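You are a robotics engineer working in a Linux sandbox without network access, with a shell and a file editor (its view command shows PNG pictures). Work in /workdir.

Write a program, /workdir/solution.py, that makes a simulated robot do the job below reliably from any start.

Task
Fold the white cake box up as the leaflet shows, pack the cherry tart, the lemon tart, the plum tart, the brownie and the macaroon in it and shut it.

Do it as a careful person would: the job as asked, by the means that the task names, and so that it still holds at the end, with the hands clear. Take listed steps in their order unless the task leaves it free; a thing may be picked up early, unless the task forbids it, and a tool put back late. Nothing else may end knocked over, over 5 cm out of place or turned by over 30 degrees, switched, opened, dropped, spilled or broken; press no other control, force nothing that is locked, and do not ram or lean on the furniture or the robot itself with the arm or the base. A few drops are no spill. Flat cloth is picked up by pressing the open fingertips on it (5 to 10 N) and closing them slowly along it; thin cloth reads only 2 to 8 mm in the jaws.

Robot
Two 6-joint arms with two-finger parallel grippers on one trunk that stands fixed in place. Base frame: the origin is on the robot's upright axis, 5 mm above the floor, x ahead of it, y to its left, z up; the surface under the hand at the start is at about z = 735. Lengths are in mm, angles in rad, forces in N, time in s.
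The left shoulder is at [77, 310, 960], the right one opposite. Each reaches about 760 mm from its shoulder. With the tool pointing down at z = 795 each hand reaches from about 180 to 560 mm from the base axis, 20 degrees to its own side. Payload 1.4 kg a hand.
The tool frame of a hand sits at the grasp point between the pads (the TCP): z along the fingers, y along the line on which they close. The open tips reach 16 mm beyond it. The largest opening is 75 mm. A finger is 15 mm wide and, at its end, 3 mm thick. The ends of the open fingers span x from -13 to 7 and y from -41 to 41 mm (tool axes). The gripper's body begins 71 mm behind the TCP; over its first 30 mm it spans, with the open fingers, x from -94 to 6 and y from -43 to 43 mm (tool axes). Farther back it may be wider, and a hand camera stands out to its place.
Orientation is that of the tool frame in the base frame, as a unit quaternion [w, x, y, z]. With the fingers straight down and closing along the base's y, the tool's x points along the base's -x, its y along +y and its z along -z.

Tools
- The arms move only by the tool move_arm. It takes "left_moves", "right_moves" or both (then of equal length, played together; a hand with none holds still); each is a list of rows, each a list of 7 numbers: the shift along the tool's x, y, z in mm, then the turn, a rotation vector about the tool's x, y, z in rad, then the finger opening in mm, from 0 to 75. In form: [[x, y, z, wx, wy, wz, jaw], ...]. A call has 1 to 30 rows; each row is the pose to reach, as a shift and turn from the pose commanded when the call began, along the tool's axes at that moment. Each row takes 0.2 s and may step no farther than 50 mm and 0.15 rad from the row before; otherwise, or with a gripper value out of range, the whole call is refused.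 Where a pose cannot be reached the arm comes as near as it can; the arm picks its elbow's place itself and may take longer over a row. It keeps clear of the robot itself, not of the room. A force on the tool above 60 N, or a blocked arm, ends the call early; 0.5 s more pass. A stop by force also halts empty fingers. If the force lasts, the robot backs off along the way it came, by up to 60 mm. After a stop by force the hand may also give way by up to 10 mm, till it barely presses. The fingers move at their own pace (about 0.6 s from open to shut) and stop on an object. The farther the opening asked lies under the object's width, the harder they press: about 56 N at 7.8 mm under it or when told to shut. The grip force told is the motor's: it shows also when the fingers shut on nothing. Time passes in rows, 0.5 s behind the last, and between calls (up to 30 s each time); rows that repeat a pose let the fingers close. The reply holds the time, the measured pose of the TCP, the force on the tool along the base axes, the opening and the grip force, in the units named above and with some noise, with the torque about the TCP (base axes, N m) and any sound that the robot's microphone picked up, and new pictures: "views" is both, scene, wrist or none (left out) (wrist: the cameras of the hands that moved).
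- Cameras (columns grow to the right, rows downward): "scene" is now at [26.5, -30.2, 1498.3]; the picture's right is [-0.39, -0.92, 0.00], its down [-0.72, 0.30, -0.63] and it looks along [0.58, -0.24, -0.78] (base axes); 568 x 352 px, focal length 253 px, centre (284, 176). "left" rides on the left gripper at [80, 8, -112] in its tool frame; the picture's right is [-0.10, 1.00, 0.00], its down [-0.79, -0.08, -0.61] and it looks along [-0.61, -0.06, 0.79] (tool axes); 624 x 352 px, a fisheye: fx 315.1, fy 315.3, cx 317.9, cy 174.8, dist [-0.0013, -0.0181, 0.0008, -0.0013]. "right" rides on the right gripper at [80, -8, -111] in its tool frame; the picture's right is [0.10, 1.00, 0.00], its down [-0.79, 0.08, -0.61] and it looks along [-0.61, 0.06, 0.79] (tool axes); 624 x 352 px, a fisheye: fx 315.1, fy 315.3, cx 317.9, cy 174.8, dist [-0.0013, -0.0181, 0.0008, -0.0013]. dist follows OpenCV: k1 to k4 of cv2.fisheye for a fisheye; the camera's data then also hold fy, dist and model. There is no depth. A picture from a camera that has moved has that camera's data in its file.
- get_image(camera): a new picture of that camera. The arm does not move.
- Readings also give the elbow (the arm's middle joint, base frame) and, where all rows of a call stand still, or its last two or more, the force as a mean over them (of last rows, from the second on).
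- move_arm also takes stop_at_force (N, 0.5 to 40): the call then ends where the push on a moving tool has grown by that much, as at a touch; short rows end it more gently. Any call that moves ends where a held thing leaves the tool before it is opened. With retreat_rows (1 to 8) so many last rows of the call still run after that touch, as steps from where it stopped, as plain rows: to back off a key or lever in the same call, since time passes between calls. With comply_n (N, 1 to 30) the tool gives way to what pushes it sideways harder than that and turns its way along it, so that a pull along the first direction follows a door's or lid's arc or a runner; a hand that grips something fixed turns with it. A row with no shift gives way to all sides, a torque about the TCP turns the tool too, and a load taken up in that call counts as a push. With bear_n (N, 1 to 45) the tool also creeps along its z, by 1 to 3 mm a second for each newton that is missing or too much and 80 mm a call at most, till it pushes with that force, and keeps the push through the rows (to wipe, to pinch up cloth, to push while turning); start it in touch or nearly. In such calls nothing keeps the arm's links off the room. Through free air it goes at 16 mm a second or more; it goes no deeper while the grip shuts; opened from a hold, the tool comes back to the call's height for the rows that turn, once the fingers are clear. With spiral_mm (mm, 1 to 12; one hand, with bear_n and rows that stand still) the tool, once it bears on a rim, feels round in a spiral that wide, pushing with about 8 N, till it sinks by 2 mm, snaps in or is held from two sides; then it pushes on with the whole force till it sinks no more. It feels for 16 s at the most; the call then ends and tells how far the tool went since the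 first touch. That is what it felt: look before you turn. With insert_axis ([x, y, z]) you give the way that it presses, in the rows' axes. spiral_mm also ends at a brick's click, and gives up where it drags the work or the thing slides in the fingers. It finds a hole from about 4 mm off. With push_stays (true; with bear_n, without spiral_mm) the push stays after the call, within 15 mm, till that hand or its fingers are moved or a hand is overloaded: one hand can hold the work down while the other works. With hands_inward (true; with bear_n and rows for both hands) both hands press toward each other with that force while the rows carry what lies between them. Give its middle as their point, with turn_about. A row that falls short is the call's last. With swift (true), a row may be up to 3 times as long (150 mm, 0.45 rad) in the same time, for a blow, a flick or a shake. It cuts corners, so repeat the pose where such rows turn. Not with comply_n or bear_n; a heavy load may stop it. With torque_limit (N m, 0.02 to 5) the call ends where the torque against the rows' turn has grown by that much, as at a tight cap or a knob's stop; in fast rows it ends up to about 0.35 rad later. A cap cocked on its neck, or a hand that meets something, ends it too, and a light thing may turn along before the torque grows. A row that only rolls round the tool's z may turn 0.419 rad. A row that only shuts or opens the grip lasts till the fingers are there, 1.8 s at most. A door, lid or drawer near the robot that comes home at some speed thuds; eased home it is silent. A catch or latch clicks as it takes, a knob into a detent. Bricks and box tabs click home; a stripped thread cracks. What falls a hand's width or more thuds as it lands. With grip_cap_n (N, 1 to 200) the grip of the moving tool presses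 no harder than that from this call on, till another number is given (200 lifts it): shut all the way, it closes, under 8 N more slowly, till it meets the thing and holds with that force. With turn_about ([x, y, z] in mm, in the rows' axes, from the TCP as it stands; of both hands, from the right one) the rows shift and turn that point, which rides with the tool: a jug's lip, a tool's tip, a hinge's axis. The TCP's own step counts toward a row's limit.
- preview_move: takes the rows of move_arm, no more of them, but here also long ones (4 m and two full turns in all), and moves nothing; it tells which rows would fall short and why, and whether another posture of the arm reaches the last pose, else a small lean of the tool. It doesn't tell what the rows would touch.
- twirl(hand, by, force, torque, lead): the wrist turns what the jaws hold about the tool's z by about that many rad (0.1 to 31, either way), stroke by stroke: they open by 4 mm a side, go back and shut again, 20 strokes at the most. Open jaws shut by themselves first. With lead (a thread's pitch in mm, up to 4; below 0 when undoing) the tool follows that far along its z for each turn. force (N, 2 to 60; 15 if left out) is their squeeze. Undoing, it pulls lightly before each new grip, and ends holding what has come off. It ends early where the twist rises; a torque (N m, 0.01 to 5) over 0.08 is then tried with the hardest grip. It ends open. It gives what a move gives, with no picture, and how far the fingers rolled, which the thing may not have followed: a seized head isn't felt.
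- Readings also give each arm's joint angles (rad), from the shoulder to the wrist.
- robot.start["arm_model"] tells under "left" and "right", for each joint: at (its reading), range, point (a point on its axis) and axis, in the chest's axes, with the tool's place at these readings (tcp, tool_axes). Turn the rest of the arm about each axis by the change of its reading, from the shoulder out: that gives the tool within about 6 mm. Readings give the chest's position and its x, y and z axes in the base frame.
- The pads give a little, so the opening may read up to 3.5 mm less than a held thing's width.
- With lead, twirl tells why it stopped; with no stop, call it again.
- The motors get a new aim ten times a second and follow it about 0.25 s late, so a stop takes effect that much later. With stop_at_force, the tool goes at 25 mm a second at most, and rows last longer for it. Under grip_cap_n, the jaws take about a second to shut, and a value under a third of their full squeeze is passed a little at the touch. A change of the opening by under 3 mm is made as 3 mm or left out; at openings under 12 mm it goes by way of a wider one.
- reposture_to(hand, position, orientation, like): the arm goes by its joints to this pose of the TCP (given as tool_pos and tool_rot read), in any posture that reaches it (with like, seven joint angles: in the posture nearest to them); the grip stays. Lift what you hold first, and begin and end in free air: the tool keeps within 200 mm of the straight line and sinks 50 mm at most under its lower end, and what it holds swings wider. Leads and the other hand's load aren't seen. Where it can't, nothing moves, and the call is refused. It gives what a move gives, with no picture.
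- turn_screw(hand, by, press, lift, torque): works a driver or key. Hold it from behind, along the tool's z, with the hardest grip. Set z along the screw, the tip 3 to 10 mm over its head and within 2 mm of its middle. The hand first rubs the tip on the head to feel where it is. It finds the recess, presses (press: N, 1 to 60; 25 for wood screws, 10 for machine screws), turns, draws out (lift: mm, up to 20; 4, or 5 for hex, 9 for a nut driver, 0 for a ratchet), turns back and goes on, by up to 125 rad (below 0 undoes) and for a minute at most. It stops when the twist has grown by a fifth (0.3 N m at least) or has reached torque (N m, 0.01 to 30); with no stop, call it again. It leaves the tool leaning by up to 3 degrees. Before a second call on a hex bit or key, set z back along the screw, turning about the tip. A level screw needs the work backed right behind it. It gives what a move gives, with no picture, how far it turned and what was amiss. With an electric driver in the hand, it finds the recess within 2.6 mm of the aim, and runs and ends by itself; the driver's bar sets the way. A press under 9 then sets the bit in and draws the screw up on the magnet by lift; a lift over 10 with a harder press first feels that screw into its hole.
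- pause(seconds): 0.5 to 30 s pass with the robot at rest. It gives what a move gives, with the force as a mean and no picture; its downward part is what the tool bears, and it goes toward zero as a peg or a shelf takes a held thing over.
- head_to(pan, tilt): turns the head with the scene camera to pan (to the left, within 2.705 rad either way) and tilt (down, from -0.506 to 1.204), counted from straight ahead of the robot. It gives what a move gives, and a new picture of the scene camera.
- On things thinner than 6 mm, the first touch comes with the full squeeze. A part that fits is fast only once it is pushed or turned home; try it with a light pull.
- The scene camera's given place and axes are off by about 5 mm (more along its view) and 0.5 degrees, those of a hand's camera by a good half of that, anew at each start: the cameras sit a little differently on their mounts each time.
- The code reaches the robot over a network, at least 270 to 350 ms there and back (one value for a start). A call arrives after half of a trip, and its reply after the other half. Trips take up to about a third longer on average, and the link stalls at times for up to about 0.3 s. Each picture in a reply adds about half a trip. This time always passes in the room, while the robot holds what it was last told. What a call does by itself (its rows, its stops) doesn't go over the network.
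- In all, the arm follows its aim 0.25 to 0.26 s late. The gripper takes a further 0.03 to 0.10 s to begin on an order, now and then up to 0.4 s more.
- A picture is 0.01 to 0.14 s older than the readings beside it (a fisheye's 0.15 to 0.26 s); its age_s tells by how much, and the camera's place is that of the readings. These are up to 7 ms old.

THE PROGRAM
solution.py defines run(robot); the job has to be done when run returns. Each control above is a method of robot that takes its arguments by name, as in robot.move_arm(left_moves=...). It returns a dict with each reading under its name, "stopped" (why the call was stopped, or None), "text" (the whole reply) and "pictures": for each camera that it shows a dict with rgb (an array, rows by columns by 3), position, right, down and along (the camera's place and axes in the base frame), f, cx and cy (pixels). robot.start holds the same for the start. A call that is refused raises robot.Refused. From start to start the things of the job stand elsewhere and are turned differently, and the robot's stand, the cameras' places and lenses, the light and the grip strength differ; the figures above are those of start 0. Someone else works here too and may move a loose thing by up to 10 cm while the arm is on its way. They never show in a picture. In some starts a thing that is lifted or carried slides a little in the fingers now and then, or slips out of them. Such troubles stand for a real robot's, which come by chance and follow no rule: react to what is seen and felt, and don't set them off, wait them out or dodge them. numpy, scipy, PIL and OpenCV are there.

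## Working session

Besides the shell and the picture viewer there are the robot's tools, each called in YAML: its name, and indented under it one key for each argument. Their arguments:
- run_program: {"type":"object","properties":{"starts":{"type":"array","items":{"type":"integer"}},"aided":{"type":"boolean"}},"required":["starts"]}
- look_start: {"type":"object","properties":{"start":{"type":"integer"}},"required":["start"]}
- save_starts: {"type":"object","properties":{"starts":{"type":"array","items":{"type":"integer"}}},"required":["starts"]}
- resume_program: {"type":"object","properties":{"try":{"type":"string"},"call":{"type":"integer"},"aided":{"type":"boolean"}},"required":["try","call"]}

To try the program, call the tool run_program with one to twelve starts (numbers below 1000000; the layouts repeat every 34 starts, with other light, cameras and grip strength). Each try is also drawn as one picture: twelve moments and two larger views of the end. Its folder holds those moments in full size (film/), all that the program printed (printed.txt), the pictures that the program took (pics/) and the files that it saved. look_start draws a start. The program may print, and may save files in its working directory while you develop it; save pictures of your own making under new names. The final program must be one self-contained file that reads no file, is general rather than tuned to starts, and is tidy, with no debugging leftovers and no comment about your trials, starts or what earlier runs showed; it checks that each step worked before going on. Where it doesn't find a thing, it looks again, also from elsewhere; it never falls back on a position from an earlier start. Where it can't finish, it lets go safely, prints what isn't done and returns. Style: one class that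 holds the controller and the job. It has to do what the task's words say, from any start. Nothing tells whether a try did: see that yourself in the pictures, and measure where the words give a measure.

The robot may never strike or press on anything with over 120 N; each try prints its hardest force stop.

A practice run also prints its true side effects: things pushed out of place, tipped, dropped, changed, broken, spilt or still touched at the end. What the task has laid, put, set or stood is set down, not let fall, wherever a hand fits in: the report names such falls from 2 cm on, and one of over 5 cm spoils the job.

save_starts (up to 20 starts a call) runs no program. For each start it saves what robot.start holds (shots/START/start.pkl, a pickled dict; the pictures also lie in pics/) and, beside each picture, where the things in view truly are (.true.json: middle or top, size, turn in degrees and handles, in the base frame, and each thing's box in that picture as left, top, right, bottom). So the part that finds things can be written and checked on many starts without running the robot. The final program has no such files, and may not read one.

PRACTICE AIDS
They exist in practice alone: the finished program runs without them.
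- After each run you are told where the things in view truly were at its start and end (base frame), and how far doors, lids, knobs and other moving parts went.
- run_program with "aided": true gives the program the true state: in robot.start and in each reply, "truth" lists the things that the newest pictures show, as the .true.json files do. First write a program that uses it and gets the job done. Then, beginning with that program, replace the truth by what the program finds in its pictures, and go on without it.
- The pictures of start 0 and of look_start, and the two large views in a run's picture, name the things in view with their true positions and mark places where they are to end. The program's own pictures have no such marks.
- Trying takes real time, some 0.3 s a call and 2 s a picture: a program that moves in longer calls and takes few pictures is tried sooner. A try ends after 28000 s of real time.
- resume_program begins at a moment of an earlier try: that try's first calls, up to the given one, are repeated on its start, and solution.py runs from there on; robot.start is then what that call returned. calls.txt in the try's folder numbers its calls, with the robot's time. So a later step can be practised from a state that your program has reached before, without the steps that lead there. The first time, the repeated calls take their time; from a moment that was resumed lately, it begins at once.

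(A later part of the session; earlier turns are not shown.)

```bash
cd /workdir; cat > dev/bx.py <<'E'
"""bx.py RUN from to: believed and true box place after each call"""
import sys; sys.path.insert(0,'/workdir/dev')
from ov import *
run,a,b=sys.argv[1:4]; L=load(runs(run.replace('_','_start'))[0])
for n in range(int(a),int(b)+1):
    s,r,e=at(L,n); t=s.truth['white cake box']
    print(n,e['tag'].split('/')[-1],(s.x[[0,1,2,5]]*[1,1,1,57.3]).round(),'true',t['centre'],t['yaw']%360,'tilt',t['tilt'],'' if s.tt['white cake box']==n else '?',*(f"{k} {s.angle(k):.0f}/{s.truth[k]['now']:.0f}{'' if s.tt[k]==n else '?'}" for k in sys.argv[4:]))
E
python3 dev/bx.py 069_26 223 233 back lid flap; python3 dev/tips.py 069_26 right back 227 232; rm -f /tmp/*.png; python3 dev/ov.py 2 1.3 069_26:ls:231
```

```text
223 park [ 445. -101.  735.  177.] true [442.0, -89.0, 739.0] 178.0 tilt 0  back 30/30 lid 0/-0 flap 53/52
224 hover [ 445. -100.  735.  177.] true [442.0, -89.0, 739.0] 178.0 tilt 0  back 30/30 lid 0/-0 flap 53/52
225 hover [ 445. -100.  734.  177.] true [442.0, -89.0, 739.0] 178.0 tilt 0  back 30/30? lid 0/-0 flap 53/52
226 shut [ 445. -100.  734.  177.] true [442.0, -90.0, 739.0] 178.0 tilt 0  back 30/30? lid 0/-0 flap 53/52
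227 shut [ 445. -100.  734.  177.] true [442.0, -90.0, 739.0] 178.0 tilt 0  back 30/72 lid 0/6 flap 53/52
228 shut [ 445. -100.  734.  177.] true [453.0, -81.0, 739.0] 185.0 tilt 0  back 90/91 lid 46/42 flap 53/52?
229 shut [ 445. -100.  734.  177.] true [453.0, -81.0, 739.0] 185.0 tilt 0  back 90/91 lid 46/42 flap 53/52
230 tuck [ 445. -100.  734.  177.] true [455.0, -95.0, 739.0] 187.0 tilt 0  back 90/86 lid 46/82 flap 53/72
231 tuck [ 456. -104.  735.  185.] true [455.0, -95.0, 739.0] 187.0 tilt 0  back 85/86 lid 83/82 flap 83/72
232 tuck [ 456. -104.  735.  185.] true [455.0, -95.0, 739.0] 187.0 tilt 0  back 85/86 lid 83/83 flap 83/74
233 lift_off [ 456. -104.  735.  185.] true [455.0, -95.0, 739.0] 187.0 tilt 0  back 85/86 lid 83/83 flap 83/72
227 shut [[33, 122], [72, 55]] -60 goal [[32, 123], [71, 56]] -60 F [0. 2. 2.] w 75.1 g 0.2 
228 shut [[-29, 63], [11, -2]] -58 goal [[-34, 69], [5, 2]] -60 F [ 0.  5. 20.] w 74.5 g 0.0 
229 shut [[-29, 63], [11, -3]] -58 goal [[-34, 69], [5, 2]] -60 F [-0.  5. 20.] w 74.5 g 0.1 
230 tuck [[-28, 63], [11, -3]] -58 goal [[-34, 69], [5, 2]] -60 F [ 1.  4. 21.] w 73.8 g 0.0 
231 tuck [[-33, 62], [6, -3]] -56 goal [[-39, 69], [-1, 2]] -58 F [ 0.  4. 21.] w 73.6 g 0.1 
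232 tuck [[-33, 62], [6, -3]] -56 goal [[-39, 69], [-1, 2]] -58 F [ 1.  5. 19.] w 73.6 g 0.0 
```

View /tmp/a.png

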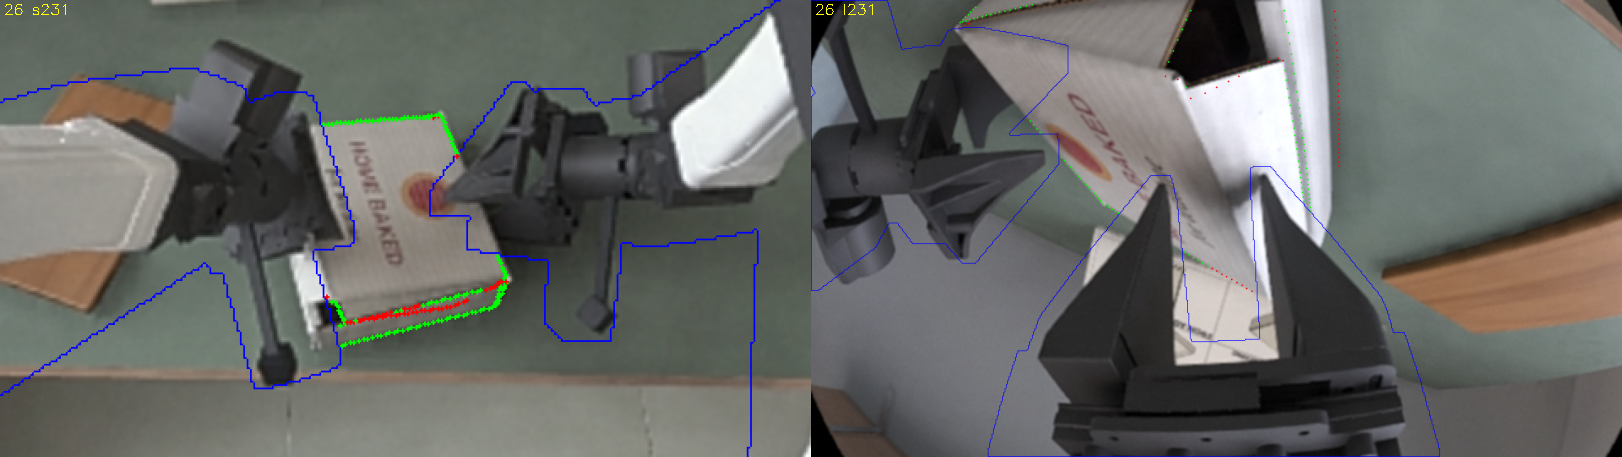

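```bash
cd /workdir; python3 - <<'E'
p='/workdir/dev/p7_shut.py'; s=open(p).read()
a=s.index('    def tuck('); b=s.index('    def shut(self')
s=s[:a]+'''    def flap_edge(self):
        """Where the flap's free edge is (out, up from the front crease) while the left hand's outer finger bears on the flap."""
        to_crease = inverse(self.crease('front'))
        tips = TIP + np.outer([-.5, .5], [0, self.reading['left_gripper_width'] - CARD, 0])
        finger = max(map(tuple, apply(to_crease @ self.tool('left'), tips)[:, 1:]))
        root = apply(to_crease @ self.crease('flap'), [0, 0, CARD / 2])[1:]
        return root + LENGTH['flap'] * unit(finger - root)

    def tuck(self, stance):
        """One finger brings the lid down while the other bends the flap, till that has gone in behind the front wall."""
        at = partial(self.on_lid, stance)
        bending = finer([(28, 38, 0), (26, 56, .5), (18, 104, 3.5)], 4)
        self.move(left=[at(rise) for rise in (60, 50, 40, 29)] + [at(rise, flap, (-push, -.6)) for rise, flap, push in bending], speed=60); rep(self,'left','front','back','lid','flap')
        for push in np.arange(3.5, 9):
            reply = self.move(left=[at(16, 103, (-push, -.8))], speed=40, hold=3, views='both')
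            self.loosen(8, 2, back=(86, 2), lid=(79, 3), flap=(92, 12))
            self.see(reply); rep(self,'left','front','back','lid','flap'); self.say(self.flap_edge())
            if self.flap_edge()[0] < -13:
                break
        else:
            raise Trouble('the flap did not bend far enough')
        self.move(left=[at(11, 104, (-push, -1.5)), at(8, 100, (-push, -2))], speed=30, hold=3); rep(self,'left','front','back','lid','flap')
        if (inverse(at(8, 100).pose) @ self.tool('left'))[2, 3] < -7:
            raise Trouble('the flap did not go in behind the front wall')
        self.move(left=[at(7, flap, (0, -1.5)) for flap in (85, 65, 45, 25)], speed=50); rep(self,'left','front','back','lid','flap')
        self.move(left=[at(6, None, (0, -1.5)), at(-2, None, (0, -6))], speed=50, hold=3); rep(self,'left','front','back','lid','flap')
        self.move(left=[at(-2), at(20)], speed=60); rep(self,'left','front','back','lid','flap')

'''+s[b:]
s=s.replace("polar(20, rise - flap)","polar(22, rise - flap)")
s=s.replace("self.stances(['left'], (0, 25, -25), (8, 0, 18, 28))","self.stances(['left'], [0], (8, 18, 28, 0))").replace("self.stances(['right'], (0, 25, -25), (12, 0, 22))","self.stances(['right'], [0], (12, 0, 22))")
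s=s.replace("self.on_lid(front, 60), self.on_lid(front, 8, 97)","self.on_lid(front, 60), self.on_lid(front, 28, 38), self.on_lid(front, 8, 100)")
s=s.replace("""        self.move(left=[at((10, 26)), at((30, 70)), at((25, 150)), at((-10, 190))], speed=100)
""","""        self.see(self.move(left=[at((10, 26)), at((30, 70)), at((25, 130))], speed=80, hold=2, views='both'))
        self.move(left=[at((15, 170)), at((-10, 190))], speed=100)
""")
s=s.replace("self.loosen(back=(90, 2), lid=(max(46","self.loosen(6, 2, back=(90, 2), lid=(max(46")
s=s.replace("np.array([70, 0]) if flap is None","polar(70, -10) if flap is None")
open(p,'w').write(s)
E
dev/part.sh 068_26 222 'shut the lid' 'shut the lid'; sed -i "s/ch=names\[0\].split(',') if names else/ch=[k for k in names[0].split(',') if k] if names else/; s/for k in ch),/for k in ch or ('back','lid','flap')),s.x[[0,1,5]]*[1,1,57.3],/" dev/t_see.py; python3 dev/t_see.py 068_25:228: 068_26:229,248: 
```

```text
068_25 228 0.70 back 91/91 lid 49/49 flap 59/58 [430.1 -76.5 176.3] 1s
068_26 229 0.81 back 90/91 lid 47/46 flap 52/52 [446.3 -95.6 176.9] 0s
068_26 248 0.72 back 91/83 lid 56/68 flap 21/-7 [443.2 -96.6 176.2] 1s
```

resume_program:
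  try: "068_start26"
  call: 222
  aided: true

```text
start 26: the program ran to its end; ended at 1077 s after 18 calls; force stops 0; side effects: none; picture: runs/070_start26/film.png
truly, at the start (base frame, mm): white cake box middle [478.0, -201.0, 739.0], turned -165.0 degrees; cherry tart middle [501.0, 255.0, 760.0], turned 151.0 degrees; white cake box inside top [478.0, -203.0, 740.0], turned -165.0 degrees; lemon tart middle [570.0, 216.0, 760.0], turned -172.0 degrees; plum tart middle [640.0, 176.0, 760.0], turned -135.0 degrees; brownie middle [495.0, 173.0, 761.0], turned 159.0 degrees; macaroon middle [573.0, 128.0, 762.0], turned 151.0 degrees; white cake box right front ear middle [337.0, -125.0, 739.0], turned to 0.0 degrees (shut 90.0, open 0.0); white cake box wall top middle [445.0, -74.0, 739.0], turned to -0.0 degrees (shut 90.0, open 0.0); white cake box inner wall middle [439.0, -52.0, 739.0], turned to 0.0 degrees (shut 90.0, open 0.0); white cake box front wall middle [451.0, -98.0, 739.0], turned to -0.0 degrees (shut 90.0, open 0.0); white cake box right side middle [365.0, -231.0, 739.0], turned to 0.0 degrees (shut 90.0, open 0.0); white cake box right back ear middle [392.0, -334.0, 739.0], turned to 0.0 degrees (shut 90.0, open 0.0); white cake box left front ear middle [564.0, -67.0, 739.0], turned to 0.0 degrees (shut 90.0, open 0.0); white cake box back wall middle [505.0, -305.0, 739.0], turned to -0.0 degrees (shut 90.0, open 0.0); white cake box left side middle [591.0, -172.0, 739.0], turned to 0.0 degrees (shut 90.0, open 0.0)
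truly, at the end (base frame, mm): white cake box middle [455.0, -38.0, 739.0], turned 174.0 degrees; cherry tart middle [499.0, -79.0, 751.0], turned 102.0 degrees; white cake box inside top [455.0, -39.0, 740.0], turned 174.0 degrees; lemon tart middle [507.0, -13.0, 751.0], turned 124.0 degrees; plum tart middle [396.0, -71.0, 751.0], turned -140.0 degrees; brownie middle [402.0, -2.0, 752.0], turned 178.0 degrees; macaroon middle [455.0, -44.0, 753.0], turned 147.0 degrees; white cake box lid flap middle [443.0, -162.0, 941.0], turned to 58.3 degrees (shut 90.0, open 0.0); white cake box right lid wing middle [351.0, -139.0, 855.0], turned to 85.9 degrees (shut 90.0, open 0.0); white cake box lid middle [443.0, -163.0, 850.0], turned to 32.7 degrees (shut 90.0, open 0.0); white cake box left lid wing middle [536.0, -157.0, 855.0], turned to 87.8 degrees (shut 90.0, open 0.0)
truly, parts that move: white cake box right front ear turns from 90 (shut) to 0 (open) degrees: 0 at the start, 0 to 89.5 on the way, 89.5 at the end; white cake box wall top turns from 90 (shut) to 0 (open) degrees: -0 at the start, -0 to 80.7 on the way, 80.7 at the end; white cake box inner wall turns from 90 (shut) to 0 (open) degrees: 0 at the start, 0 to 98.1 on the way, 98.1 at the end; white cake box front wall turns from 90 (shut) to 0 (open) degrees: -0 at the start, -0 to 89.4 on the way, 89.4 at the end; white cake box right side turns from 90 (shut) to 0 (open) degrees: 0 at the start, 0 to 89.6 on the way, 89.6 at the end; white cake box right back ear turns from 90 (shut) to 0 (open) degrees: 0 at the start, 0 to 92.3 on the way, 89.1 at the end; white cake box left front ear turns from 90 (shut) to 0 (open) degrees: 0 at the start, 0 to 0 on the way, 0 at the end; white cake box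 back wall turns from 90 (shut) to 0 (open) degrees: -0 at the start, -0 to 90.7 on the way, 58.4 at the end
```

```bash
cd /workdir; sed -i "s#^sed -E 's/ ?ERR box#sed -E 's/ ?ERR top [0-9\\\\/]+ ERR inner [0-9\\\\/]+//; s/ ?ERR box#" dev/nt.sh; dev/nt.sh 070_26;  python3 dev/bx.py 070_26 226 233 back lid flap
```

```text
222 SHUT THE LID (l+1/0/28 r-1/0/22) room 27 cpu 0
224 see 0.56 
229 see 0.77 moved [3.8 6.9 0.6] 
231 !! stopped in row 30 (left hand): the held thing left the tool; the commanded tuck
232 [[-83, 135], [-50, 114]] -35 F [-5. 4. 10.] w 36.7 g 12.1 [86, 48, 54] [450.0, -77.0, 739.0] 0
233 see 0.61 moved [5. 6.4 -1.4] ERR lid 78/50 ERR flap 76/55
233 [[-91, 134], [-59, 112]] -36 F [-5. 4. 9.] w 36.2 g 13.2 [84, 50, 55] [450.0, -77.0, 739.0] 0
233 [-45.9 103.2]
234 [[-82, 115], [-52, 87]] -45 F [-0. -0. 6.] w 38.3 g 15.3 [83, 59, 62] [456.0, -78.0, 739.0] 0
234 FAIL the flap did not go in behind the front wall ['shut:1846', 'tuck:1826']
240 END t 1076 cpu 3
226 shut [ 445. -100.  734.  177.] true [442.0, -90.0, 739.0] 178.0 tilt 0  back 30/30? lid 0/-0 flap 53/52
227 shut [ 445. -100.  734.  177.] true [442.0, -90.0, 739.0] 178.0 tilt 0  back 30/72 lid 0/6 flap 53/52
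228 shut [ 445. -100.  734.  177.] true [446.0, -82.0, 739.0] 179.0 tilt 0  back 90/91 lid 46/43 flap 53/52?
229 shut [449. -93. 734. 178.] true [446.0, -82.0, 739.0] 179.0 tilt 0  back 90/91 lid 45/43 flap 51/52
230 shut [449. -93. 734. 178.] true [446.0, -82.0, 739.0] 179.0 tilt 0  back 90/91 lid 45/43 flap 51/52
231 tuck [449. -93. 734. 178.] true [449.0, -77.0, 739.0] 178.0 tilt 0  back 90/88 lid 45/39 flap 51/64
232 tuck [449. -93. 734. 178.] true [450.0, -77.0, 739.0] 178.0 tilt 0  back 90/86 lid 45/48 flap 51/54
233 tuck [454. -87. 734. 176.] true [450.0, -77.0, 739.0] 177.0 tilt 0  back 86/84 lid 78/50 flap 76/55
```

```bash
cd /workdir; python3 - <<'E'
p='/workdir/dev/p7_shut.py'; s=open(p).read()
s=s.replace("flap=None, force=(0, 0)):","flap=None, force=(0, 0), height=0.):")
s=s.replace("inner = np.array(LID_HINGE) +","inner = np.add(LID_HINGE, [0, height]) +")
s=s.replace("polar(70, -10)","polar(74, -10)")
s=s.replace("self.before(front, (25, 150)),","self.before(front, (15, 190)),").replace("self.on_lid(front, 60), self.on_lid(front, 28","self.on_lid(front, 45, height=55), self.on_lid(front, 28")
s=s.replace("""        self.move(left=[at((15, 170)), at((-10, 190))], speed=100)
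""","")
s=s.replace("""        at = partial(self.on_lid, stance)
""","""        at, start = partial(self.on_lid, stance), 180 - self.angle('back') - self.angle('lid')
        self.move(left=[self.before(stance, (15, 190)), at(start, height=55), at(start, height=10)], speed=100)
""")
s=s.replace("for rise in (60, 50, 40, 29)]","for rise in np.linspace(start, 29, 3)]")
open(p,'w').write(s)
E
dev/part.sh 068_26 222 'shut the lid' 'shut the lid'
```

```text
(no output)
```

resume_program:
  try: "068_start26"
  call: 222
  aided: true

```text
start 26: the program ran to its end; ended at 1076 s after 18 calls; force stops 0; side effects: none; picture: runs/071_start26/film.png
truly, at the start (base frame, mm): white cake box middle [478.0, -201.0, 739.0], turned -165.0 degrees; cherry tart middle [501.0, 255.0, 760.0], turned 151.0 degrees; white cake box inside top [478.0, -203.0, 740.0], turned -165.0 degrees; lemon tart middle [570.0, 216.0, 760.0], turned -172.0 degrees; plum tart middle [640.0, 176.0, 760.0], turned -135.0 degrees; brownie middle [495.0, 173.0, 761.0], turned 159.0 degrees; macaroon middle [573.0, 128.0, 762.0], turned 151.0 degrees; white cake box right front ear middle [337.0, -125.0, 739.0], turned to 0.0 degrees (shut 90.0, open 0.0); white cake box wall top middle [445.0, -74.0, 739.0], turned to -0.0 degrees (shut 90.0, open 0.0); white cake box inner wall middle [439.0, -52.0, 739.0], turned to 0.0 degrees (shut 90.0, open 0.0); white cake box front wall middle [451.0, -98.0, 739.0], turned to -0.0 degrees (shut 90.0, open 0.0); white cake box right side middle [365.0, -231.0, 739.0], turned to 0.0 degrees (shut 90.0, open 0.0); white cake box right back ear middle [392.0, -334.0, 739.0], turned to 0.0 degrees (shut 90.0, open 0.0); white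 cake box left front ear middle [564.0, -67.0, 739.0], turned to 0.0 degrees (shut 90.0, open 0.0); white cake box back wall middle [505.0, -305.0, 739.0], turned to -0.0 degrees (shut 90.0, open 0.0); white cake box left side middle [591.0, -172.0, 739.0], turned to 0.0 degrees (shut 90.0, open 0.0)
truly, at the end (base frame, mm): white cake box middle [459.0, -74.0, 739.0], turned 170.0 degrees; cherry tart middle [496.0, -142.0, 751.0], turned 97.0 degrees; white cake box inside top [459.0, -76.0, 740.0], turned 170.0 degrees; lemon tart middle [506.0, -97.0, 751.0], turned 119.0 degrees; plum tart middle [395.0, -123.0, 751.0], turned -145.0 degrees; brownie middle [402.0, -81.0, 752.0], turned 174.0 degrees; macaroon middle [458.0, -86.0, 753.0], turned 142.0 degrees; white cake box right lid wing middle [354.0, -134.0, 849.0], turned to 85.9 degrees (shut 90.0, open 0.0); white cake box lid middle [444.0, -165.0, 851.0], turned to 51.6 degrees (shut 90.0, open 0.0); white cake box lid flap middle [449.0, -132.0, 938.0], turned to 42.5 degrees (shut 90.0, open 0.0); white cake box right back ear middle [373.0, -145.0, 759.0], turned to 88.1 degrees (shut 90.0, open 0.0); white cake box back wall middle [442.0, -172.0, 755.0], turned to 52.3 degrees (shut 90.0, open 0.0)
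truly, parts that move: white cake box right front ear turns from 90 (shut) to 0 (open) degrees: 0 at the start, 0 to 89.5 on the way, 89.5 at the end; white cake box wall top turns from 90 (shut) to 0 (open) degrees: -0 at the start, -0 to 80.8 on the way, 80.8 at the end; white cake box inner wall turns from 90 (shut) to 0 (open) degrees: 0 at the start, 0 to 98.1 on the way, 98.1 at the end; white cake box front wall turns from 90 (shut) to 0 (open) degrees: -0 at the start, -0 to 89.4 on the way, 89.4 at the end; white cake box right side turns from 90 (shut) to 0 (open) degrees: 0 at the start, 0 to 89.9 on the way, 89.9 at the end; white cake box right back ear turns from 90 (shut) to 0 (open) degrees: 0 at the start, 0 to 92.3 on the way, 88.1 at the end; white cake box left front ear turns from 90 (shut) to 0 (open) degrees: 0 at the start, 0 to 0 on the way, 0 at the end; white cake box back wall turns from 90 (shut) to 0 (open) degrees: -0 at the start, -0 to 90.7 on the way, 52.3 at the end
```

```bash
cd /workdir; dev/nt.sh 071_26;  python3 dev/bx.py 071_26 229 236 back lid flap
```

```text
222 SHUT THE LID (l+1/0/28 r-1/0/22) room 27 cpu 0
224 see 0.57 
229 see 0.78 moved [1.8 4.6 -0.5] 
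231 !! stopped in row 19 (left hand): the held thing left the tool; the commanded tuck
232 [[-43, 96], [-9, 81]] -23 F [1. 6. 1.] w 35.3 g 4.6 [85, 78, 20] [454.0, -99.0, 739.0] 0
233 see 0.79 moved [9.9 -18. -1.7] ERR back 90/85 ERR flap 49/20
233 [[-24, 89], [10, 74]] -24 F [1. 7. 4.] w 35.3 g 4.8 [85, 79, 20] [454.0, -99.0, 739.0] 0
233 [17.1 71.9]
234 FAIL the box does not look as it should ['shut:1846', 'tuck:1820', 'see:1961', 'see:871']
240 END t 1076 cpu 3
229 shut [447. -95. 734. 177.] true [444.0, -84.0, 739.0] 178.0 tilt 0  back 90/91 lid 46/45 flap 51/52
230 tuck [447. -95. 734. 177.] true [444.0, -84.0, 739.0] 178.0 tilt 0  back 90/91 lid 46/45 flap 51/52
231 tuck [447. -95. 734. 177.] true [454.0, -95.0, 739.0] 177.0 tilt 0  back 90/85 lid 46/75 flap 51/16
232 tuck [447. -95. 734. 177.] true [454.0, -99.0, 739.0] 177.0 tilt 0  back 90/85 lid 46/78 flap 51/20
233 tuck [ 457. -113.  734.  175.] true [454.0, -99.0, 739.0] 177.0 tilt 0  back 90/85 lid 76/79 flap 49/20
234 tuck [ 457. -113.  734.  175.] true [462.0, -105.0, 767.0] 172.0 tilt 19  back 86/86 lid 79/90 flap 92/29
235 lift_off [ 457. -113.  734.  175.] true [460.0, -100.0, 739.0] 173.0 tilt 0  back 86/83 lid 79/70 flap 92/73
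236 park [ 457. -113.  734.  175.] true [459.0, -98.0, 739.0] 174.0 tilt 0  back 86/83 lid 79/69 flap 92/42
```

```bash
cd /workdir; python3 - <<'E'
p='/workdir/dev/p7_shut.py'; s=open(p).read()
a=s.index('    def on_lid('); b=s.index('    def lid_ways(')
s=s[:a]+'''    def tucking(self, stance, point, force=(0, 0)):
        """The outer fingertip at a point (out, up) from the front crease, the inner one placed to keep the lid down."""
        return self.fingertip(self.crease('front'), stance, point, -28, 36, force, 18)

    def on_lid(self, stance, height, jaw, press=0.):
        """The inner fingertip at a height over the front of the lid, the outer one clear of it."""
        return self.fingertip(self.crease('front'), stance, (-46, height), -10, jaw, (0, -press), -jaw / 2)

'''+s[b:]
a=s.index('            return [self.before(front, (12, 24))'); b=s.index('        def room(rear)')
s=s[:a]+'''            return [self.before(front, (12, 24)), self.before(front, (25, 130)),
                    self.tucking(front, (-40, 185)), self.tucking(front, (-15, 46)), self.on_lid(front, 39, 70), self.on_lid(front, 80, 70)]

'''+s[b:]
a=s.index('    def flap_edge('); b=s.index('    def shut(self')
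s=s[:a]+'''    def on_flap(self, distance, off=0.):
        """The point (out, up) from the front crease that lies off the flap's outer face, at a distance from its crease."""
        point = [0, PANELS['flap'][1][1] + distance, -off]
        return apply(inverse(self.crease('front')) @ self.box() @ self.panel_poses()['flap'], point)[1:]

    def tuck(self, stance):
        """One finger bends the flap in behind the front wall; the other keeps the lid down, and then presses it home."""
        def finger():
            return max(apply(inverse(self.crease('front')) @ self.tool('left'), TIP + [[0, 18, 0], [0, -18, 0]])[:, 1:].tolist())

        at, lid = partial(self.tucking, stance), partial(self.on_lid, stance)
        over = self.on_flap(21, 25)
        self.move(left=[at((25, over[1])), at(over), at(self.on_flap(21)), at((-14, 112), (-.5, -.6)), at((-13, 85), (-2, -.8))], speed=60); rep(self,'left','front','back','lid','flap')
        for push in range(3, 9):
            reply = self.move(left=[at((-16, 66), (-push, -.8))], speed=40, hold=3, views='both')
            self.loosen(8, 2, back=(86, 2), lid=(78, 3), flap=(88, 12))
            self.see(reply); rep(self,'left','front','back','lid','flap')
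            root = self.on_flap(0)
            if (root + LENGTH['flap'] * unit(finger() - root))[0] < -11.5:
                break
        else:
            raise Trouble('the flap did not bend far enough')
        self.move(left=[at((-15, 54), (-push, -1.5)), at((-13, 45), (-push, -2))], speed=30, hold=3); rep(self,'left','front','back','lid','flap')
        if finger()[1] > 52:
            raise Trouble('the flap did not go in behind the front wall')
        self.move(left=[lid(60, 36, 1.5), *[lid(58, 70, 1.5)] * 3, lid(39, 70, 6)], speed=50, hold=3); rep(self,'left','front','back','lid','flap')
        self.move(left=[lid(39, 70), lid(80, 70)], speed=60); rep(self,'left','front','back','lid','flap')

'''+s[b:]
open(p,'w').write(s)
p='/workdir/dev/p0_head.py'; s=open(p).read()
s=s.replace("LID_HINGE = (-175, 42.5)\n","")
open(p,'w').write(s)
E
dev/part.sh 068_26 222 'shut the lid' 'shut the lid'
```

```text
(no output)
```

resume_program:
  try: "068_start26"
  call: 222
  aided: true

```text
start 26: the program ran to its end; ended at 1066 s after 14 calls; force stops 0; side effects: none; picture: runs/072_start26/film.png
truly, at the start (base frame, mm): white cake box middle [478.0, -201.0, 739.0], turned -165.0 degrees; cherry tart middle [501.0, 255.0, 760.0], turned 151.0 degrees; white cake box inside top [478.0, -203.0, 740.0], turned -165.0 degrees; lemon tart middle [570.0, 216.0, 760.0], turned -172.0 degrees; plum tart middle [640.0, 176.0, 760.0], turned -135.0 degrees; brownie middle [495.0, 173.0, 761.0], turned 159.0 degrees; macaroon middle [573.0, 128.0, 762.0], turned 151.0 degrees; white cake box right front ear middle [337.0, -125.0, 739.0], turned to 0.0 degrees (shut 90.0, open 0.0); white cake box wall top middle [445.0, -74.0, 739.0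], turned to -0.0 degrees (shut 90.0, open 0.0); white cake box inner wall middle [439.0, -52.0, 739.0], turned to 0.0 degrees (shut 90.0, open 0.0); white cake box front wall middle [451.0, -98.0, 739.0], turned to -0.0 degrees (shut 90.0, open 0.0); white cake box right side middle [365.0, -231.0, 739.0], turned to 0.0 degrees (shut 90.0, open 0.0); white cake box right back ear middle [392.0, -334.0, 739.0], turned to 0.0 degrees (shut 90.0, open 0.0); white cake box left front ear middle [564.0, -67.0, 739.0], turned to 0.0 degrees (shut 90.0, open 0.0); white cake box back wall middle [505.0, -305.0, 739.0], turned to -0.0 degrees (shut 90.0, open 0.0); white cake box left side middle [591.0, -172.0, 739.0], turned to 0.0 degrees (shut 90.0, open 0.0)
truly, at the end (base frame, mm): white cake box middle [443.0, -92.0, 739.0], turned 178.0 degrees; white cake box inside top [443.0, -94.0, 740.0], turned 178.0 degrees; white cake box wall top middle [446.0, -9.0, 780.0], turned to 80.9 degrees (shut 90.0, open 0.0); white cake box front wall middle [446.0, -5.0, 759.0], turned to 89.4 degrees (shut 90.0, open 0.0); white cake box inner wall middle [446.0, -12.0, 761.0], turned to 98.0 degrees (shut 90.0, open 0.0); white cake box lid flap middle [445.0, -17.0, 757.0], turned to 84.4 degrees (shut 90.0, open 0.0); white cake box right front ear middle [375.0, -6.0, 759.0], turned to 89.5 degrees (shut 90.0, open 0.0); white cake box back wall middle [439.0, -180.0, 759.0], turned to 87.1 degrees (shut 90.0, open 0.0); white cake box right back ear middle [366.0, -173.0, 759.0], turned to 89.3 degrees (shut 90.0, open 0.0); white cake box lid middle [442.0, -99.0, 776.0], turned to 95.2 degrees (shut 90.0, open 0.0); cooling board middle [552.0, 183.0, 743.0], turned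 -119.0 degrees; white cake box right side middle [346.0, -89.0, 759.0], turned to 89.6 degrees (shut 90.0, open 0.0); white cake box right lid wing middle [350.0, -94.0, 761.0], turned to 87.4 degrees (shut 90.0, open 0.0); white cake box left side middle [539.0, -95.0, 759.0], turned to 89.4 degrees (shut 90.0, open 0.0)
truly, parts that move: white cake box right front ear turns from 90 (shut) to 0 (open) degrees: 0 at the start, 0 to 89.5 on the way, 89.5 at the end; white cake box wall top turns from 90 (shut) to 0 (open) degrees: -0 at the start, -0 to 80.9 on the way, 80.9 at the end; white cake box inner wall turns from 90 (shut) to 0 (open) degrees: 0 at the start, 0 to 98.1 on the way, 98 at the end; white cake box front wall turns from 90 (shut) to 0 (open) degrees: -0 at the start, -0 to 89.4 on the way, 89.4 at the end; white cake box right side turns from 90 (shut) to 0 (open) degrees: 0 at the start, 0 to 89.6 on the way, 89.6 at the end; white cake box right back ear turns from 90 (shut) to 0 (open) degrees: 0 at the start, 0 to 91.7 on the way, 89.3 at the end; white cake box left front ear turns from 90 (shut) to 0 (open) degrees: 0 at the start, 0 to 0 on the way, 0 at the end; white cake box back wall turns from 90 (shut) to 0 (open) degrees: -0 at the start, -0 to 90.7 on the way, 87.1 at the end
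```

```bash
cd /workdir; dev/nt.sh 072_26;  python3 dev/bx.py 072_26 229 235 back lid flap
```

```text
222 SHUT THE LID (l+1/0/8 r-1/0/22) room 24 cpu 0
224 see 0.56 
229 see 0.83 moved [0.5 3.6 -0.4] 
230 [[-49, 107], [-15, 88]] -29 F [-2. 2. 3.] w 36.2 g 0.3 [89, 68, 76] [443.0, -92.0, 739.0] 0
231 see 0.91 moved [-0.5 -10.4 -0.4] 
231 [[-43, 89], [-9, 70]] -29 F [-1. 2. 1.] w 36.2 g 0.8 [85, 78, 85] [443.0, -94.0, 739.0] 0
232 [[-51, 89], [-17, 70]] -29 F [-3. 5. 2.] w 36.2 g 1.0 [85, 77, 105] [443.0, -94.0, 739.0] 0
233 [[-49, 66], [-15, 47]] -29 F [-0. 4. 2.] w 36.5 g 3.2 [86, 84, 107] [443.0, -95.0, 739.0] 0
234 [[-49, 38], [22, 26]] -10 F [-5. 2. 6.] w 70.0 g 1.0 [90, 92, 88] [443.0, -93.0, 739.0] 0
235 [[-49, 79], [22, 66]] -10 F [8. -5. -2.] w 69.8 g 0.1 [88, 94, 85] [443.0, -93.0, 739.0] 0
236 see 0.88 back=87 lid=95 moved [-0.4 4.8 0.5] ERR sideL 95/89
236 END t 1065 cpu 9
229 shut [445. -96. 735. 177.] true [442.0, -85.0, 739.0] 178.0 tilt 0  back 90/91 lid 50/49 flap 52/52
230 tuck [445. -96. 735. 177.] true [443.0, -92.0, 739.0] 178.0 tilt 0  back 90/89 lid 50/68 flap 52/76
231 tuck [ 445. -107.  735.  176.] true [443.0, -94.0, 739.0] 178.0 tilt 0  back 86/85 lid 78/78 flap 86/85
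232 tuck [ 445. -107.  735.  176.] true [443.0, -94.0, 739.0] 178.0 tilt 0  back 85/85 lid 78/77 flap 105/105
233 tuck [ 445. -107.  735.  176.] true [443.0, -95.0, 739.0] 178.0 tilt 0  back 85/86 lid 78/84 flap 105/107
234 tuck [ 445. -107.  735.  176.] true [443.0, -93.0, 739.0] 178.0 tilt 0  back 85/90 lid 78/92 flap 105/88
235 tuck [ 445. -107.  735.  176.] true [443.0, -93.0, 739.0] 178.0 tilt 0  back 87/88 lid 95/94 flap 84/85
```

```bash
cd /workdir; cat > /tmp/t1.py <<'E'
import sys; sys.path.insert(0,'/workdir/dev')
from ov import *
for a in sys.argv[1:]:
    run,ns,names=a.split(':'); L=load(runs(run.replace('_','_start'))[0]); ch=names.split(',')
    for n in map(int,ns.split(',')):
        s,r,e=at(L,n,after=False); out=[]
        def settle(views,x,changed,**g):
            f=S.CakeBoxPacker.settle(s,views,x,changed,**g); out.append(f"{[round(f[0][S.CREASE[k]]) for k in ch]} {f[2][0].sum():.0f}/{f[2][1].sum():.0f}={f[2].sum(1)@[1,-.4]:.0f}"); return f
        s.settle=settle
        try: S.CakeBoxPacker.see(s,r,*ch)
        except S.Trouble: pass
        print(run,n,list(r['pictures']),'true',[round(s.truth[k]['now']) for k in ch],*out,sep=' | ')
E
python3 /tmp/t1.py 068_25:235,238,242:back,lid,flap 068_26:237,240,255:back,lid,flap 072_26:236:back,lid,flap;  rm -f /tmp/*.png; python3 dev/ov.py 2 1.2 068_25:lrs:238,242
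```

```text
068_25 | 235 | ['scene', 'right', 'left'] | true | [90, 73, -1] | [96, 87, 76] 232/445=54 | [91, 97, 76] 258/457=76 | [89, 111, 78] 249/457=66 | [87, 88, 84] 212/316=86 | [97, 80, 63] 202/369=55 | [92, 92, 71] 245/446=66 | [89, 111, 78] 247/458=64
068_25 | 238 | ['scene', 'right'] | true | [78, 61, -1] | [76, 63, 78] 192/256=89 | [92, 44, 95] 146/212=62 | [93, 43, 97] 148/220=60 | [78, 62, 83] 190/250=90 | [78, 62, 83] 190/250=90 | [78, 62, 83] 190/250=90 | [77, 63, 80] 191/254=90
068_25 | 242 | ['scene', 'left'] | true | [51, 43, -1] | [30, 64, 66] 248/331=115 | [88, 110, 88] 269/337=134 | [71, 17, 67] 252/326=121 | [59, 31, 68] 257/328=125 | [49, 43, 66] 261/330=129 | [34, 60, 63] 248/331=116 | [92, 96, 81] 253/327=122
068_26 | 237 | ['scene', 'right', 'left'] | true | [52, 50, -7] | [110, 86, 108] 227/504=25 | [54, 47, 12] 347/495=149 | [50, 51, -6] 348/477=158 | [63, 35, 31] 330/493=133 | [53, 48, 13] 349/496=150 | [106, 95, 108] 253/508=50 | [106, 97, 108] 256/504=54
068_26 | 240 | ['scene', 'left'] | true | [52, 50, -7] | [53, 48, 21] 406/470=219 | [75, 21, 26] 369/466=183 | [67, 31, 25] 388/469=200 | [64, 33, 7] 377/450=197 | [56, 44, 19] 405/470=217 | [49, 53, 87] 370/447=191 | [15, 95, 28] 350/445=172
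068_26 | 255 | ['scene', 'right', 'left'] | true | [53, 56, -7] | [104, 99, 106] 238/471=50 | [94, 2, 56] 310/545=92 | [80, 18, 50] 316/514=111 | [72, 31, 38] 307/484=113 | [60, 47, 20] 312/466=125 | [51, 58, 74] 291/453=110 | [103, 99, 106] 256/469=69
072_26 | 236 | ['scene', 'right', 'left'] | true | [87, 95, 84] | [87, 96, 54] 422/482=230 | [91, 92, 67] 408/477=217 | [85, 97, 44] 408/484=214 | [87, 95, 55] 421/483=228 | [93, 89, 71] 398/498=199 | [90, 92, 65] 414/478=223 | [87, 95, 55] 421/483=228
```

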